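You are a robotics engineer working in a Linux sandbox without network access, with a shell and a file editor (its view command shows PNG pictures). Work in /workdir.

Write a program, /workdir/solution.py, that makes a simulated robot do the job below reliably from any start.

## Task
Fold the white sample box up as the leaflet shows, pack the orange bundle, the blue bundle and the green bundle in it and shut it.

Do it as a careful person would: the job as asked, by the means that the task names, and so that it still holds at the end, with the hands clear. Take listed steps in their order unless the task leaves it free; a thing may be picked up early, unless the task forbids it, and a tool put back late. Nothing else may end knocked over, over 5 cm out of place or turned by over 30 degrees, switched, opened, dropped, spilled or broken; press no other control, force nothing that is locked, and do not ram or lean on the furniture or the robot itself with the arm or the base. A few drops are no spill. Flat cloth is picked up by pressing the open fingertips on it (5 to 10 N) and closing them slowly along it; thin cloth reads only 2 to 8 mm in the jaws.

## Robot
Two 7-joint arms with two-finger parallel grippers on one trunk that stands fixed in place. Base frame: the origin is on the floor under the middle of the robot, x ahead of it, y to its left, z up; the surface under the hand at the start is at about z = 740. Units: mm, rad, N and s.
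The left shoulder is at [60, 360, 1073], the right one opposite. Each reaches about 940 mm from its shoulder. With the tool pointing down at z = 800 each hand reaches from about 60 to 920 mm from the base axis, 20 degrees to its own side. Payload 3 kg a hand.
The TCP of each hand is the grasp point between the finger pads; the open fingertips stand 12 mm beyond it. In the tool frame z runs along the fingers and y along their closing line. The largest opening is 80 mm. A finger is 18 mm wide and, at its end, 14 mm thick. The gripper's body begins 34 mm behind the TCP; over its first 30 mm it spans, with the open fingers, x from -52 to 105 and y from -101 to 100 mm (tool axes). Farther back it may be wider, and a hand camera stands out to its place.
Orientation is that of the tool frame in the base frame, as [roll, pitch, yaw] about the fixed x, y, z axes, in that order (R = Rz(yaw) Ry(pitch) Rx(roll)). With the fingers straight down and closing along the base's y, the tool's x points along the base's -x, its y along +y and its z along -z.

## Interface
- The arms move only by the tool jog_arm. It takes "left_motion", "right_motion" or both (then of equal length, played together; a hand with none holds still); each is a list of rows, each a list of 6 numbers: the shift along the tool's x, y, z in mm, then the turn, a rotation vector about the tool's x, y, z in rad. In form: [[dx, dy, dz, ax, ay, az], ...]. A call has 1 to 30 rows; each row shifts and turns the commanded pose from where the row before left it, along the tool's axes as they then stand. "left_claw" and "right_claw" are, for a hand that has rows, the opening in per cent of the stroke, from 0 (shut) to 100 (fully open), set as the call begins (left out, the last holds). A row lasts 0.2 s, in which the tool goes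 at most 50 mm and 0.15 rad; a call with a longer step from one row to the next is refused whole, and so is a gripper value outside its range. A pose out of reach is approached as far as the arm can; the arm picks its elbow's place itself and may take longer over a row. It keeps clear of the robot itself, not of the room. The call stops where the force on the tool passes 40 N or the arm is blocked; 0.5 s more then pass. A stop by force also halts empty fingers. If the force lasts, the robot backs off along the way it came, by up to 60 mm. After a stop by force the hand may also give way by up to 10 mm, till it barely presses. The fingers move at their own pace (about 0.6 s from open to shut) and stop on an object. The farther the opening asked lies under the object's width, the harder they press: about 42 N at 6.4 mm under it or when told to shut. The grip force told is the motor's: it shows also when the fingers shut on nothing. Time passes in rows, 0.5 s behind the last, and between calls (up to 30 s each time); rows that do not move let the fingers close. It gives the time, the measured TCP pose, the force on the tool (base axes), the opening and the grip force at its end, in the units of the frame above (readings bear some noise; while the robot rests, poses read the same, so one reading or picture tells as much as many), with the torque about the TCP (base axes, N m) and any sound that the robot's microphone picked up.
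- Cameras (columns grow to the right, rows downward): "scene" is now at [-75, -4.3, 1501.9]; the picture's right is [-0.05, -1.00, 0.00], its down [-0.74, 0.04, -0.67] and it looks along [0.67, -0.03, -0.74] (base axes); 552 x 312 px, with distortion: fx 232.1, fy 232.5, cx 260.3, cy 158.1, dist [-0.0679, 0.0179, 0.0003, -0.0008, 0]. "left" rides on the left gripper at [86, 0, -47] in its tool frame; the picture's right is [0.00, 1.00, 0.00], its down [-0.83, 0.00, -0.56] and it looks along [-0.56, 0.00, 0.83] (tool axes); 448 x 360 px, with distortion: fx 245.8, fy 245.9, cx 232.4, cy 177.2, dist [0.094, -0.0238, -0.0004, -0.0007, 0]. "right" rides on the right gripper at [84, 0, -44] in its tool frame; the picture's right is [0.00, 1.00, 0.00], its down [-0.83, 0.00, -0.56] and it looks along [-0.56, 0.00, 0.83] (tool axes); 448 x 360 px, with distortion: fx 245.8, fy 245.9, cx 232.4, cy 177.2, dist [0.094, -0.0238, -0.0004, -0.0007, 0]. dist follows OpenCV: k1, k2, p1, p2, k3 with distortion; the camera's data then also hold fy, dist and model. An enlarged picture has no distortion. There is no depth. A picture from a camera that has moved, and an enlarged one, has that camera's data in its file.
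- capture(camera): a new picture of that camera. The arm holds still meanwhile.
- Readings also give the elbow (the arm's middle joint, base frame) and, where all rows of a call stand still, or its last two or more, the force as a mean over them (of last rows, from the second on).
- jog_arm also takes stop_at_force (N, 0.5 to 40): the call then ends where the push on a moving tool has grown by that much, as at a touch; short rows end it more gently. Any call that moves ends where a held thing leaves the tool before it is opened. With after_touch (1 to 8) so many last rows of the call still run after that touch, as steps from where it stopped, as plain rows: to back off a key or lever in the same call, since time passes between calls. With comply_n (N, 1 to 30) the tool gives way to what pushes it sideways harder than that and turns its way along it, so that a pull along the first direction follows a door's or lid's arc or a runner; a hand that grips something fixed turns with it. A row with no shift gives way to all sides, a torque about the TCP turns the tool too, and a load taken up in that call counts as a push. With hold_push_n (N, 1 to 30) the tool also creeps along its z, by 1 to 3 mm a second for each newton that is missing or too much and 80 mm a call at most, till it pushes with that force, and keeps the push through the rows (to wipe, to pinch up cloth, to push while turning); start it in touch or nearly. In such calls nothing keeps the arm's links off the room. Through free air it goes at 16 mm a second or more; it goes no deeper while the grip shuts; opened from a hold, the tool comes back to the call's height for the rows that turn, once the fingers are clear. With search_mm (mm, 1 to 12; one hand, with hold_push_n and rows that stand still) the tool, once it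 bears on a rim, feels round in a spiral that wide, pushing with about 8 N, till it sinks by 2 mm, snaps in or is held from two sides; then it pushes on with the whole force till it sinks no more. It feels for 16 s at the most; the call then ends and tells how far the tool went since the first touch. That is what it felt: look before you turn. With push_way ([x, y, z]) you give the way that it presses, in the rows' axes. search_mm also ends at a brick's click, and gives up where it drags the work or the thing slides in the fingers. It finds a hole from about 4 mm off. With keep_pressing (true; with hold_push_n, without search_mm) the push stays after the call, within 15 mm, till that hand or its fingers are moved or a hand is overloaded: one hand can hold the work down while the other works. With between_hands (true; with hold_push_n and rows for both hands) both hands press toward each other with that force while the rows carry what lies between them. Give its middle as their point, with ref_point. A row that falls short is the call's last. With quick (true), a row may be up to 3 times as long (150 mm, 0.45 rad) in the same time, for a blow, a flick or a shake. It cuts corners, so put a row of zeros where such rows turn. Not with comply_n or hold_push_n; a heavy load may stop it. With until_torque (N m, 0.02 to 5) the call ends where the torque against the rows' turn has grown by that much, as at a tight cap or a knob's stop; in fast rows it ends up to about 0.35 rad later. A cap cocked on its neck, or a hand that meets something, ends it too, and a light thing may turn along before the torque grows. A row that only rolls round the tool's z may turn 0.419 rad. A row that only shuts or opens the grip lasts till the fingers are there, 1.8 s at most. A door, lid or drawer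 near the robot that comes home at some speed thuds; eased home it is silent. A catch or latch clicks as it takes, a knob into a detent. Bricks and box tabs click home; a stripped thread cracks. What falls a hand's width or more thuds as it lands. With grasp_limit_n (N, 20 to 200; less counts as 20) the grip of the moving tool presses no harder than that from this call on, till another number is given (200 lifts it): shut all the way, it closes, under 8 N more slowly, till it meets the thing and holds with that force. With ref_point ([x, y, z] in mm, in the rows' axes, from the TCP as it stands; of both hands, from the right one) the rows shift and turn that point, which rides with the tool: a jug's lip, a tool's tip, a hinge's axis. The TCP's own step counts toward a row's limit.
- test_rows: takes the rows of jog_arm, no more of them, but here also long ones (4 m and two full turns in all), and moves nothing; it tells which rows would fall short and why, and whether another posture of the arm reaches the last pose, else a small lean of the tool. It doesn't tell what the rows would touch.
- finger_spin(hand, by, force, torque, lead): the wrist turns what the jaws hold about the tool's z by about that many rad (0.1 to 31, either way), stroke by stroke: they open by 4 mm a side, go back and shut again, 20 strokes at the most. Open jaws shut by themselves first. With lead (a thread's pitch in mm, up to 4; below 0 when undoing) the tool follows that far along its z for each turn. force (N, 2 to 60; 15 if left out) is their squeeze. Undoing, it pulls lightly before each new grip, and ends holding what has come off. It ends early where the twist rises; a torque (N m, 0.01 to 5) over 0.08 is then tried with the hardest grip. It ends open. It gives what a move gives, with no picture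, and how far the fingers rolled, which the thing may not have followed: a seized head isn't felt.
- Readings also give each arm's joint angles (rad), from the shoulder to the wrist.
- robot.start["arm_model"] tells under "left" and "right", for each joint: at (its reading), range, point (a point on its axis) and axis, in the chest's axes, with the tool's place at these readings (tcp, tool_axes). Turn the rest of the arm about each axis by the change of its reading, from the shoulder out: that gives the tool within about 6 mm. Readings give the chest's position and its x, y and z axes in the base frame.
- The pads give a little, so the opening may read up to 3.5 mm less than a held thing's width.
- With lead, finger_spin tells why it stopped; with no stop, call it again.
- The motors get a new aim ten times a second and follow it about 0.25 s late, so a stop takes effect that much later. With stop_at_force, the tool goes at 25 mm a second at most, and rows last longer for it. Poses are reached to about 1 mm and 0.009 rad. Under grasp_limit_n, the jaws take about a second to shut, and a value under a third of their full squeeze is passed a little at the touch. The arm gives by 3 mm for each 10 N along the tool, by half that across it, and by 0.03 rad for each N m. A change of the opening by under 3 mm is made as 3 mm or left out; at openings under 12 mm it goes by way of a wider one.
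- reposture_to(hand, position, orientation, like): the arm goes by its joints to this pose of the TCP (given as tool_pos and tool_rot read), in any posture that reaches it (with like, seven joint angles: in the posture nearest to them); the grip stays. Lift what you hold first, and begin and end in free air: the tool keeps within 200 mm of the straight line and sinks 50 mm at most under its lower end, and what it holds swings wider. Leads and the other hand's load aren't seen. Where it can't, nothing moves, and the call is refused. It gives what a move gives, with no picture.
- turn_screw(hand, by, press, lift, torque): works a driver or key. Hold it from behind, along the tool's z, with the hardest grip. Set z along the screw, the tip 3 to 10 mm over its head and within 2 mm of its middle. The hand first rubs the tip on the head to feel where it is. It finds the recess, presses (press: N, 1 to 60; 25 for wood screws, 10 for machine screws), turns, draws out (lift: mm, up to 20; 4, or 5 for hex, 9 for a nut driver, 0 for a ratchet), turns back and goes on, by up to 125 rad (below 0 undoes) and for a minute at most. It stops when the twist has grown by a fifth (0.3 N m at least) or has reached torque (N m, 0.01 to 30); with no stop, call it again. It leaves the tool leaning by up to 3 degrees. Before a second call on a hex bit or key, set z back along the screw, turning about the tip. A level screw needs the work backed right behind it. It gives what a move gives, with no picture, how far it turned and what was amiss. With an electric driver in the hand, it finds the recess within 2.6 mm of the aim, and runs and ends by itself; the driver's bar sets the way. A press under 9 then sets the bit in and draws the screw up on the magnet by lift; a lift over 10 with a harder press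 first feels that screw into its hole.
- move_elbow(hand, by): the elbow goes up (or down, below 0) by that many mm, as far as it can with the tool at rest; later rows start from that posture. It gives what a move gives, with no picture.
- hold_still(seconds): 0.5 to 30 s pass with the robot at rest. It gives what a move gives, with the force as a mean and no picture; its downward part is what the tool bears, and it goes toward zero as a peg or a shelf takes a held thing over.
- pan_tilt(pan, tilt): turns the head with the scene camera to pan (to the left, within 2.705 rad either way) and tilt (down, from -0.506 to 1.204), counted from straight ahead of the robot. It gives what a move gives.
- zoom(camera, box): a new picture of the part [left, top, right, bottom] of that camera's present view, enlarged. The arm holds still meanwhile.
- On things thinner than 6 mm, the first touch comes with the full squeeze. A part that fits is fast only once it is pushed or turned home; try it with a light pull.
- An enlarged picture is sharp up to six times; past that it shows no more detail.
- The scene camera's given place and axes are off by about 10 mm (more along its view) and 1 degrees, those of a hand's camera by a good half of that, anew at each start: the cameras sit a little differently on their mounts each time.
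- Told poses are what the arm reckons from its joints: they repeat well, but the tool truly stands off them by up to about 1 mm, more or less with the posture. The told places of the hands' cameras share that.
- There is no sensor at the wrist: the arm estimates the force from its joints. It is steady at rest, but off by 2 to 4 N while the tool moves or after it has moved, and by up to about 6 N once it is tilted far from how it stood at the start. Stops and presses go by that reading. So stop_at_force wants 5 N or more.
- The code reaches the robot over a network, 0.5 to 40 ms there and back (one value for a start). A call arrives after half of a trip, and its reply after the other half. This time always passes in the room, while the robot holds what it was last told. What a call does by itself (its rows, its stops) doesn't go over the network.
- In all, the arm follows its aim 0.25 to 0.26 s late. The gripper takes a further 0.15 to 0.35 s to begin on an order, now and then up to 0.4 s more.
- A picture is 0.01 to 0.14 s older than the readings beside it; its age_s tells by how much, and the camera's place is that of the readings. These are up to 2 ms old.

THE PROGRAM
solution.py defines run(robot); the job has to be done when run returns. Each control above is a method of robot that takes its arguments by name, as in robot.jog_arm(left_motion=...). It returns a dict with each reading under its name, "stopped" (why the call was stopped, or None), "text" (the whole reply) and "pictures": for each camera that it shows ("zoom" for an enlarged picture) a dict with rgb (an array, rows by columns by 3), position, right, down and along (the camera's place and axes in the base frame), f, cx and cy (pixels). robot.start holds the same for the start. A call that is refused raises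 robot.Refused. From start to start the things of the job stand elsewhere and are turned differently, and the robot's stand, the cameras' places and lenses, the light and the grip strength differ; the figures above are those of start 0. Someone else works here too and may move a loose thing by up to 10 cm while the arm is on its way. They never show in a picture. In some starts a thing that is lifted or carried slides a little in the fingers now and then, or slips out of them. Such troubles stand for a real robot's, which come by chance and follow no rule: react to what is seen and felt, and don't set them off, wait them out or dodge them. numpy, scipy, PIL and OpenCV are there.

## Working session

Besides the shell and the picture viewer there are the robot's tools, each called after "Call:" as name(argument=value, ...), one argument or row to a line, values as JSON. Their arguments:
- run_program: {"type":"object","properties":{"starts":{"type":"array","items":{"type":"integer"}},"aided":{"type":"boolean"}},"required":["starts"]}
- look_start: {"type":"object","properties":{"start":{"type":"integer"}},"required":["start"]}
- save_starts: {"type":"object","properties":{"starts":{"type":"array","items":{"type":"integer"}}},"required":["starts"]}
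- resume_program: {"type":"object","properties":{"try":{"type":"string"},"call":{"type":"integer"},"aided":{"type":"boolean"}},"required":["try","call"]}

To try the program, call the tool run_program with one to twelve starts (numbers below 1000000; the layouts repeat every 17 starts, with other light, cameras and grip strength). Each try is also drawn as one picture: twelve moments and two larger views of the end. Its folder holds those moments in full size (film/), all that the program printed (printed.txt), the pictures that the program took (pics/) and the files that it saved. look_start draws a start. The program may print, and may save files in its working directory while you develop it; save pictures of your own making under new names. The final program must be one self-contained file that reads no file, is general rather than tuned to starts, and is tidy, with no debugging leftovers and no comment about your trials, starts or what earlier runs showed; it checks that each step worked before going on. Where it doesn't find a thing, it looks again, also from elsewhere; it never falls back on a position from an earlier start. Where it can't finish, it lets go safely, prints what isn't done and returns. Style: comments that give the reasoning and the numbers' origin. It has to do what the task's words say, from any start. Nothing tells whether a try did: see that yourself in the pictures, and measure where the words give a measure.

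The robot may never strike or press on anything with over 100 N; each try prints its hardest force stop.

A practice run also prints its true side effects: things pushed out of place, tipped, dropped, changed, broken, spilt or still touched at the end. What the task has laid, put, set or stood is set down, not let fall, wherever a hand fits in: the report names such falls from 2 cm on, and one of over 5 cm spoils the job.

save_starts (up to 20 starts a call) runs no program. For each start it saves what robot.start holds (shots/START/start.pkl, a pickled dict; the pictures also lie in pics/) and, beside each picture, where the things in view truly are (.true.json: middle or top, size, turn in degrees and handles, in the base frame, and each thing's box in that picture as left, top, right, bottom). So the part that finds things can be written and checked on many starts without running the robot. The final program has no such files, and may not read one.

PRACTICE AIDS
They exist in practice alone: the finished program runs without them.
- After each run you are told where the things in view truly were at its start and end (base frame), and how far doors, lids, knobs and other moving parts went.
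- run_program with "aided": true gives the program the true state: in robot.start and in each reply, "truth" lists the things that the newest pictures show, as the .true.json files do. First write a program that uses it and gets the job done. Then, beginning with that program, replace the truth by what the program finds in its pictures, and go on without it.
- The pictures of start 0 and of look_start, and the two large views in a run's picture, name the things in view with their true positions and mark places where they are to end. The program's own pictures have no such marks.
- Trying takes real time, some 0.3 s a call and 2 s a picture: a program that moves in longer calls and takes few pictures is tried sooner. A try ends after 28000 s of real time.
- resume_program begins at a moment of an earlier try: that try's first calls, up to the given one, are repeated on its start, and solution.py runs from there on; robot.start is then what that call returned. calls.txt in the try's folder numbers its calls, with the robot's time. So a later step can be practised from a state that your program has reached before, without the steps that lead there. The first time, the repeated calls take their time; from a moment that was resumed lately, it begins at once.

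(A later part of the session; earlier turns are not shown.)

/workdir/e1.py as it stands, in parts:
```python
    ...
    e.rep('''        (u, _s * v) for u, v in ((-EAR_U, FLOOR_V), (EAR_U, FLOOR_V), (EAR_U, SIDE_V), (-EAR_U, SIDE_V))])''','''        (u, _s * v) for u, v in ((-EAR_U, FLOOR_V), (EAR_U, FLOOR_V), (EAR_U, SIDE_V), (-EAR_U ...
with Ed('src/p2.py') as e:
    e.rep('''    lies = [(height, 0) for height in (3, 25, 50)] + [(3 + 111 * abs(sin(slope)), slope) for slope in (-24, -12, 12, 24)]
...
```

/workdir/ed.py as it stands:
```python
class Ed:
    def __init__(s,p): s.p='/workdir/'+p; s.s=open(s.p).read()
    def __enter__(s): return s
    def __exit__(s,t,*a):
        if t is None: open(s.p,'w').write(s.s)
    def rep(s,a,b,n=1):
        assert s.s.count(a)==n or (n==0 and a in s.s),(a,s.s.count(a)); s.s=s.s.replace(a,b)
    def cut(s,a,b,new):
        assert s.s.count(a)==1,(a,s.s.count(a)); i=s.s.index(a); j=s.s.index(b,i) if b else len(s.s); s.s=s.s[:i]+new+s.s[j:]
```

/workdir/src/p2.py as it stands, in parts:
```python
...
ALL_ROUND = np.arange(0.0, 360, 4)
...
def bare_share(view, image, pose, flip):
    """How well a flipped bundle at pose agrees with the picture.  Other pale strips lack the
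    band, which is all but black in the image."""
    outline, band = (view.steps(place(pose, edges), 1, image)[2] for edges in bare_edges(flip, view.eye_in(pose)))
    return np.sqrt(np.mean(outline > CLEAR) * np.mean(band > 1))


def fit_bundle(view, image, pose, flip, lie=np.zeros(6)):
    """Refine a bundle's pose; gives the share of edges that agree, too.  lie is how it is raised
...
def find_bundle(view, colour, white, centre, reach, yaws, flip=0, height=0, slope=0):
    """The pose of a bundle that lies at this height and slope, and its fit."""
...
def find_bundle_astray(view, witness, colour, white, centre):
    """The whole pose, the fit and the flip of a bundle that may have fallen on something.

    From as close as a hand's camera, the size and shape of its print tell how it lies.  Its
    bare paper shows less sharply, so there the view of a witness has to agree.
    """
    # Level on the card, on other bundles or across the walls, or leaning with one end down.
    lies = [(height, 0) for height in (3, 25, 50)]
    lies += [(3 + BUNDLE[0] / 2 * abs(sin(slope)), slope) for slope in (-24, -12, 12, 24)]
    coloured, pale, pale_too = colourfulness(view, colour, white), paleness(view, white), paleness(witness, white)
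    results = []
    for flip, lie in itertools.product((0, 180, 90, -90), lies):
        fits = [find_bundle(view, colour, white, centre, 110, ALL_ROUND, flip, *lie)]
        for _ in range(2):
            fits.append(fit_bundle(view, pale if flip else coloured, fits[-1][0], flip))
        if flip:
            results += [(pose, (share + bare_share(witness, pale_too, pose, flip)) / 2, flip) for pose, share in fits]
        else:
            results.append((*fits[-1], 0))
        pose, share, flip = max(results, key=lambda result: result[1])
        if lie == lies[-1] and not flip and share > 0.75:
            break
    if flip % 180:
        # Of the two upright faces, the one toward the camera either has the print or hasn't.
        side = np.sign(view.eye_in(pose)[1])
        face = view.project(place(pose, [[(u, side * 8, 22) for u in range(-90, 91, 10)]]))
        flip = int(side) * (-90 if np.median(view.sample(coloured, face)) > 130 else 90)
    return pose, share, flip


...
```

```bash
cd /workdir && grep -v "found_bundle:1009" runs/078_start1001/log.txt | cut -c1-200 | head -60; ls runs/078_start1001/pics | head -20
```

```text
#781 t1257 picture:850 capture box=(532,-114,1,0) or=(593,23,765,-55,91) bl=(628,-225,751,-73,180) gr=(597,70,761,-55,147) RS=91.4 RB=91.0
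  SEE look_at_box box [ 531.2 -113.1    0.5] 0.69 err [-1.3  1.4 -0.5] ok
STAGE pack call 782 STATE {'fix': {'left': [0.00281, -0.00358, 0.00656, -1.39514, 6.25653, 8.0716], 'right': [-0.0013, -0.00625, 0.00212, 9.69298, -3.4405, 8.78026], 'scene': [0.01318, -0.00463, 0.010
#783 t1258 home:751 l F[-1  2 -1] d[-0.4 -0.4  0.9] o79.6 r F[-1 -3  0] d[ 0.8 -0.3  0. ] o68.3
  SEE found_bundle:1000 find_bundle orange [531.9 257.3 179.9] 0.19
#785 t1264 hand_picture:867 r F[ 0 -1  0] d[ 0.5  0.7 -0.4] o80.0 WT=85.4 LS=90.7 IW=93.8 FW=89.5 LB=77.9 BW=-0.0 LW=93.6
  SEE found_bundle:1015 find_bundle_astray orange [591.5  24.5 306.2   3.    0.    0. ] fit=0.82 flip -90
#787 t1284 home:751 l F[-1  1  0] d[-0.1 -0.2  0.5] o79.6 r F[1 1 0] d[1.6 0.8 0.1] o80.0
  SEE found_bundle:1000 find_bundle blue [642.1 331.7  -0. ] 0.22
#788 t1291 hand_picture:867 r F[ 0  0 -1] d[0.8 0.  0.2] o80.0
  SEE found_bundle:1015 find_bundle_astray blue [592.1  24.  306.2   3.    0.    0. ] fit=0.83 flip -90
#790 t1311 home:751 l F[-1  0  0] d[ 0.  -0.7  0.6] o79.6 r F[ 0 -1  4] d[ 0.4 -0.1  0.8] o80.0
  SEE found_bundle:1000 find_bundle green [ 783.4 -357.8  180.1] 0.26
#791 t1316 hand_picture:867 r F[1 0 0] d[ 0.1 -0.2  0.2] o80.0
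  SEE found_bundle:1015 find_bundle_astray green [591.6  24.6 306.2   3.    0.    0. ] fit=0.82 flip -90
#793 t1336 home:751 l F[0 0 0] d[-0.1  0.   0.5] o79.6 r F[2 0 2] d[1.4 1.3 0.4] o80.0
#794 t1338 home:751 l F[1 0 0] d[ 0.  -0.1  0.4] o79.6 r F[2 1 2] d[1.3 0.1 0.6] o80.0
  SEE found_bundle:1000 find_bundle orange [640.9 268.7 180.2] 0.24
#796 t1344 hand_picture:867 r F[ 0 -1  0] d[ 0.   0.1 -0.4] o80.0
  SEE found_bundle:1015 find_bundle_astray orange [591.5  24.4 306.3   3.    0.    0. ] fit=0.81 flip -90
#798 t1364 home:751 l F[0 1 0] d[0.  0.  0.4] o79.6 r F[-1 -2  3] d[0.7 0.6 0. ] o80.0
  SEE found_bundle:1000 find_bundle blue [640.8 331.8  -0. ] 0.18
#799 t1371 hand_picture:867 r F[2 0 1] d[ 0.5 -0.3  0.4] o80.0
  SEE found_bundle:1015 find_bundle_astray blue [591.7  24.7 306.2   3.    0.    0. ] fit=0.80 flip -90
#801 t1390 home:751 l F[0 1 1] d[ 0.  -0.1  0.5] o79.6 r F[0 2 0] d[ 0.7  1.3 -0.3] o80.0
  SEE found_bundle:1000 find_bundle green [860.4 127.8  93.3] 0.22
#802 t1397 hand_picture:867 r F[2 0 1] d[ 0.3  0.3 -0.1] o80.0
  SEE found_bundle:1015 find_bundle_astray green [591.9  24.2 306.3   3.    0.    0. ] fit=0.80 flip -90
#804 t1415 home:751 l F[-1  1  0] d[0.3 0.  0.2] o79.6 r F[1 2 2] d[0.4 0.1 0.2] o80.0
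PRINT While trying to pack the orange bundle: there is no free place for the green bundle
#805 t1416 home:751 l F[0 1 1] d[-0.9  0.3  0.3] o79.6 r F[2 1 2] d[ 0.2 -0.2 -0.1] o80.0
#806 t1417 home:751 l F[-1  1  1] d[-0.8  0.3  0.4] o79.6 r F[1 2 2] d[ 0.2 -0.1 -0.2] o80.0
  SEE found_bundle:1000 find_bundle orange [640.8 268.7 180.2] 0.24
#808 t1423 hand_picture:867 r F[ 1 -3 -1] d[ 2.2 -0.2 -1.9] o80.0
#809 t1424 hand_picture:867 r F[ 1 -3  0] d[ 0.   0.2 -0.7] o80.0
  SEE found_bundle:1015 find_bundle_astray orange [591.6  24.7 306.2   3.    0.    0. ] fit=0.80 flip -90
#811 t1444 home:751 l F[-1  1  1] d[-0.8  0.2  0.4] o79.6 r F[-1  0 -1] d[ 1.2  0.6 -0.6] o80.0
  SEE found_bundle:1000 find_bundle blue [649.7 331.7 180. ] 0.19
#812 t1451 hand_picture:867 r F[ 1 -1  1] d[ 0.8  0.1 -0.1] o80.0
  SEE found_bundle:1015 find_bundle_astray blue [591.9  23.4 306.3   3.    0.    0. ] fit=0.83 flip -90
#814 t1469 home:751 l F[0 1 1] d[-0.5  0.4  0.1] o79.6 r F[1 0 1] d[ 0.   0.6 -0.2] o80.0
#815 t1473 home:754 reposture_to
  SEE found_bundle:1000 find_bundle green [ 771.7 -357.9    0.1] 0.26
#816 t1479 hand_picture:867 r F[ 0 -2  2] d[ 0.2  0.5 -1.3] o80.0
  SEE found_bundle:1015 find_bundle_astray green [592.2  23.5 306.3   3.    0.    0. ] fit=0.81 flip -90
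#818 t1498 home:751 l F[1 0 0] d[-0.4  0.2  0.1] o79.6 r F[ 0 -2  0] d[-0.9  0.6  0.3] o80.0
#819 t1498 home:751 l F[0 0 0] d[-0.5  0.2  0.2] o79.6 r F[ 0 -2  1] d[-0.4  0.7  0.4] o80.0
  SEE found_bundle:1000 find_bundle orange [526.3 257.7   0.2] 0.19
#821 t1504 hand_picture:867 r F[1 0 2] d[-0.1  0.6 -1.7] o80.0
  SEE found_bundle:1015 find_bundle_astray orange [592.   23.6 306.3   3.    0.    0. ] fit=0.83 flip -90
#823 t1524 home:751 l F[0 1 1] d[-0.6  0.2  0.2] o79.6 r F[-1  0  2] d[-0.2  1.6  0.4] o80.0
  SEE found_bundle:1000 find_bundle blue [649.8 331.7 180. ] 0.21
#824 t1531 hand_picture:867 r F[ 0 -1  1] d[-0.1  0.8 -1. ] o80.0
  SEE found_bundle:1015 find_bundle_astray blue [591.7  24.6 306.3   3.    0.    0. ] fit=0.81 flip -90
#826 t1550 home:751 l F[-1  1  0] d[-0.4  0.4  0. ] o79.6 r F[ 2 -1  2] d[-0.9  0.4  1.1] o80.0
  SEE found_bundle:1000 find_bundle green [ 783.1 -357.9  180. ] 0.27
#827 t1556 hand_picture:867 r F[ 0 -1  1] d[ 0.1  1.  -1.6] o80.0
  SEE found_bundle:1015 find_bundle_astray green [591.4  24.5 306.3   3.    0.    0. ] fit=0.80 flip -90
#829 t1575 home:751 l F[ 0 -1  0] d[-0.6  0.3  0.2] o79.6 r F[1 0 2] d[0.4 1.2 0.8] o80.0
PRINT While trying to pack the orange bundle: there is no free place for the green bundle
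847_scene.json
847_scene.png
848_zoom.json
848_zoom.png
850_zoom.json
850_zoom.png
852_right.json
852_right.png
855_right.json
855_right.png
858_right.json
858_right.png
862_zoom.json
862_zoom.png
864_right.json
864_right.png
867_right.json
867_right.png
870_right.json
870_right.png
```

```bash
cd /workdir && python3 - <<'E'
from ed import Ed
with Ed('src/p2.py') as e:
    e.cut('''    for flip, lie in itertools.product((0, 180, 90, -90), lies):''','''    if flip % 180:
        # Of the two''','''    for tried in (0, 180, 90, -90):
        for lie in lies:
            fits = [find_bundle(view, colour, white, centre, 110, ALL_ROUND, tried, *lie)]
            for _ in range(2):
                fits.append(fit_bundle(view, pale if tried else coloured, fits[-1][0], tried))
            if tried:
                results += [(pose, (share + bare_share(witness, pale_too, pose, tried)) / 2, tried)
                            for pose, share in fits]
            else:
                results.append((*fits[-1], 0))
        pose, share, flip = max(results, key=lambda result: result[1])
        # Print that agrees this well leaves no doubt.
        if not flip and share > 0.75:
            break
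''')
E
cat src/p[1-4].py > solution.py; awk 'length>120{print FILENAME": "FNR": "length}' solution.py; python3 -c "import ast,sys; ast.parse(open('solution.py').read())"; cat t14.py | head -40
```

```text
from vt import *
S=states('075_start1001')
cases=[(336,'or'),(340,'or'),(359,'gr'),(783,'bl'),(785,'bl'),(789,'bl')]
N={'or':'orange','gr':'green','bl':'blue'}
def one(case):
    call,c=case
    s=[s for s in S if s['call']==call][0]; v=sview(s); t=s['T'][c]; t0=time.time()
    w=sview([s for s in S if s['call']<call and s['cam']=='scene'][-1])
    p,sh,f=find_bundle_astray(v,w,N[c],s['white'],vec(t[0]+20,t[1]-15))
    return '%d %s %.1fs %s %.2f %d'%(call,t,time.time()-t0,p.round(),sh,f)
from multiprocessing import Pool
with Pool(2) as P: print('\n'.join(P.map(one,cases)))
for s in [s for s in S if s['where'][:2]==['run','zoom']]:
    if s['call'] in range(337,780) and s['call']>360: continue
    v=sview(s); t0=time.time()
    print(s['call'],[s['T'][c] for c in N],*['\n   %d %s %.2f'%(f,r[0][:3].round(),r[1]) for f in (180,90,-90) for r in [find_bundle(v,'blue',s['white'],vec(620,-70),420,ALL_ROUND,f)]],'%.1fs'%(time.time()-t0))
```

```bash
cd /workdir && python3 t14.py 2>&1 | head -6; cp solution.py final.py; rm -rf src_079; cp -r src src_079; wc solution.py
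```

```text
336 (598, 31, 764, -35, 92) 17.1s [596.  33. 325.   3.   0.   0.] 0.98 -90
340 (598, 31, 764, -35, 92) 16.9s [596.  32. 325.   3.   0.   0.] 0.99 -90
359 (597, 70, 761, -54, 146) 17.4s [620.  84. 303.   1.  -5.  30.] 0.71 -90
783 (614, -261, 750, 68, 179) 17.7s [ 613. -260.   68.    2.   -1.    0.] 0.90 180
785 (614, -261, 750, 68, 179) 17.6s [ 613. -262.   67.    3.    0.    0.] 0.90 180
789 (614, -261, 750, 68, 179) 16.0s [ 613. -262.   68.    3.    0.    0.] 0.93 180
 1783 11549 89883 solution.py
```

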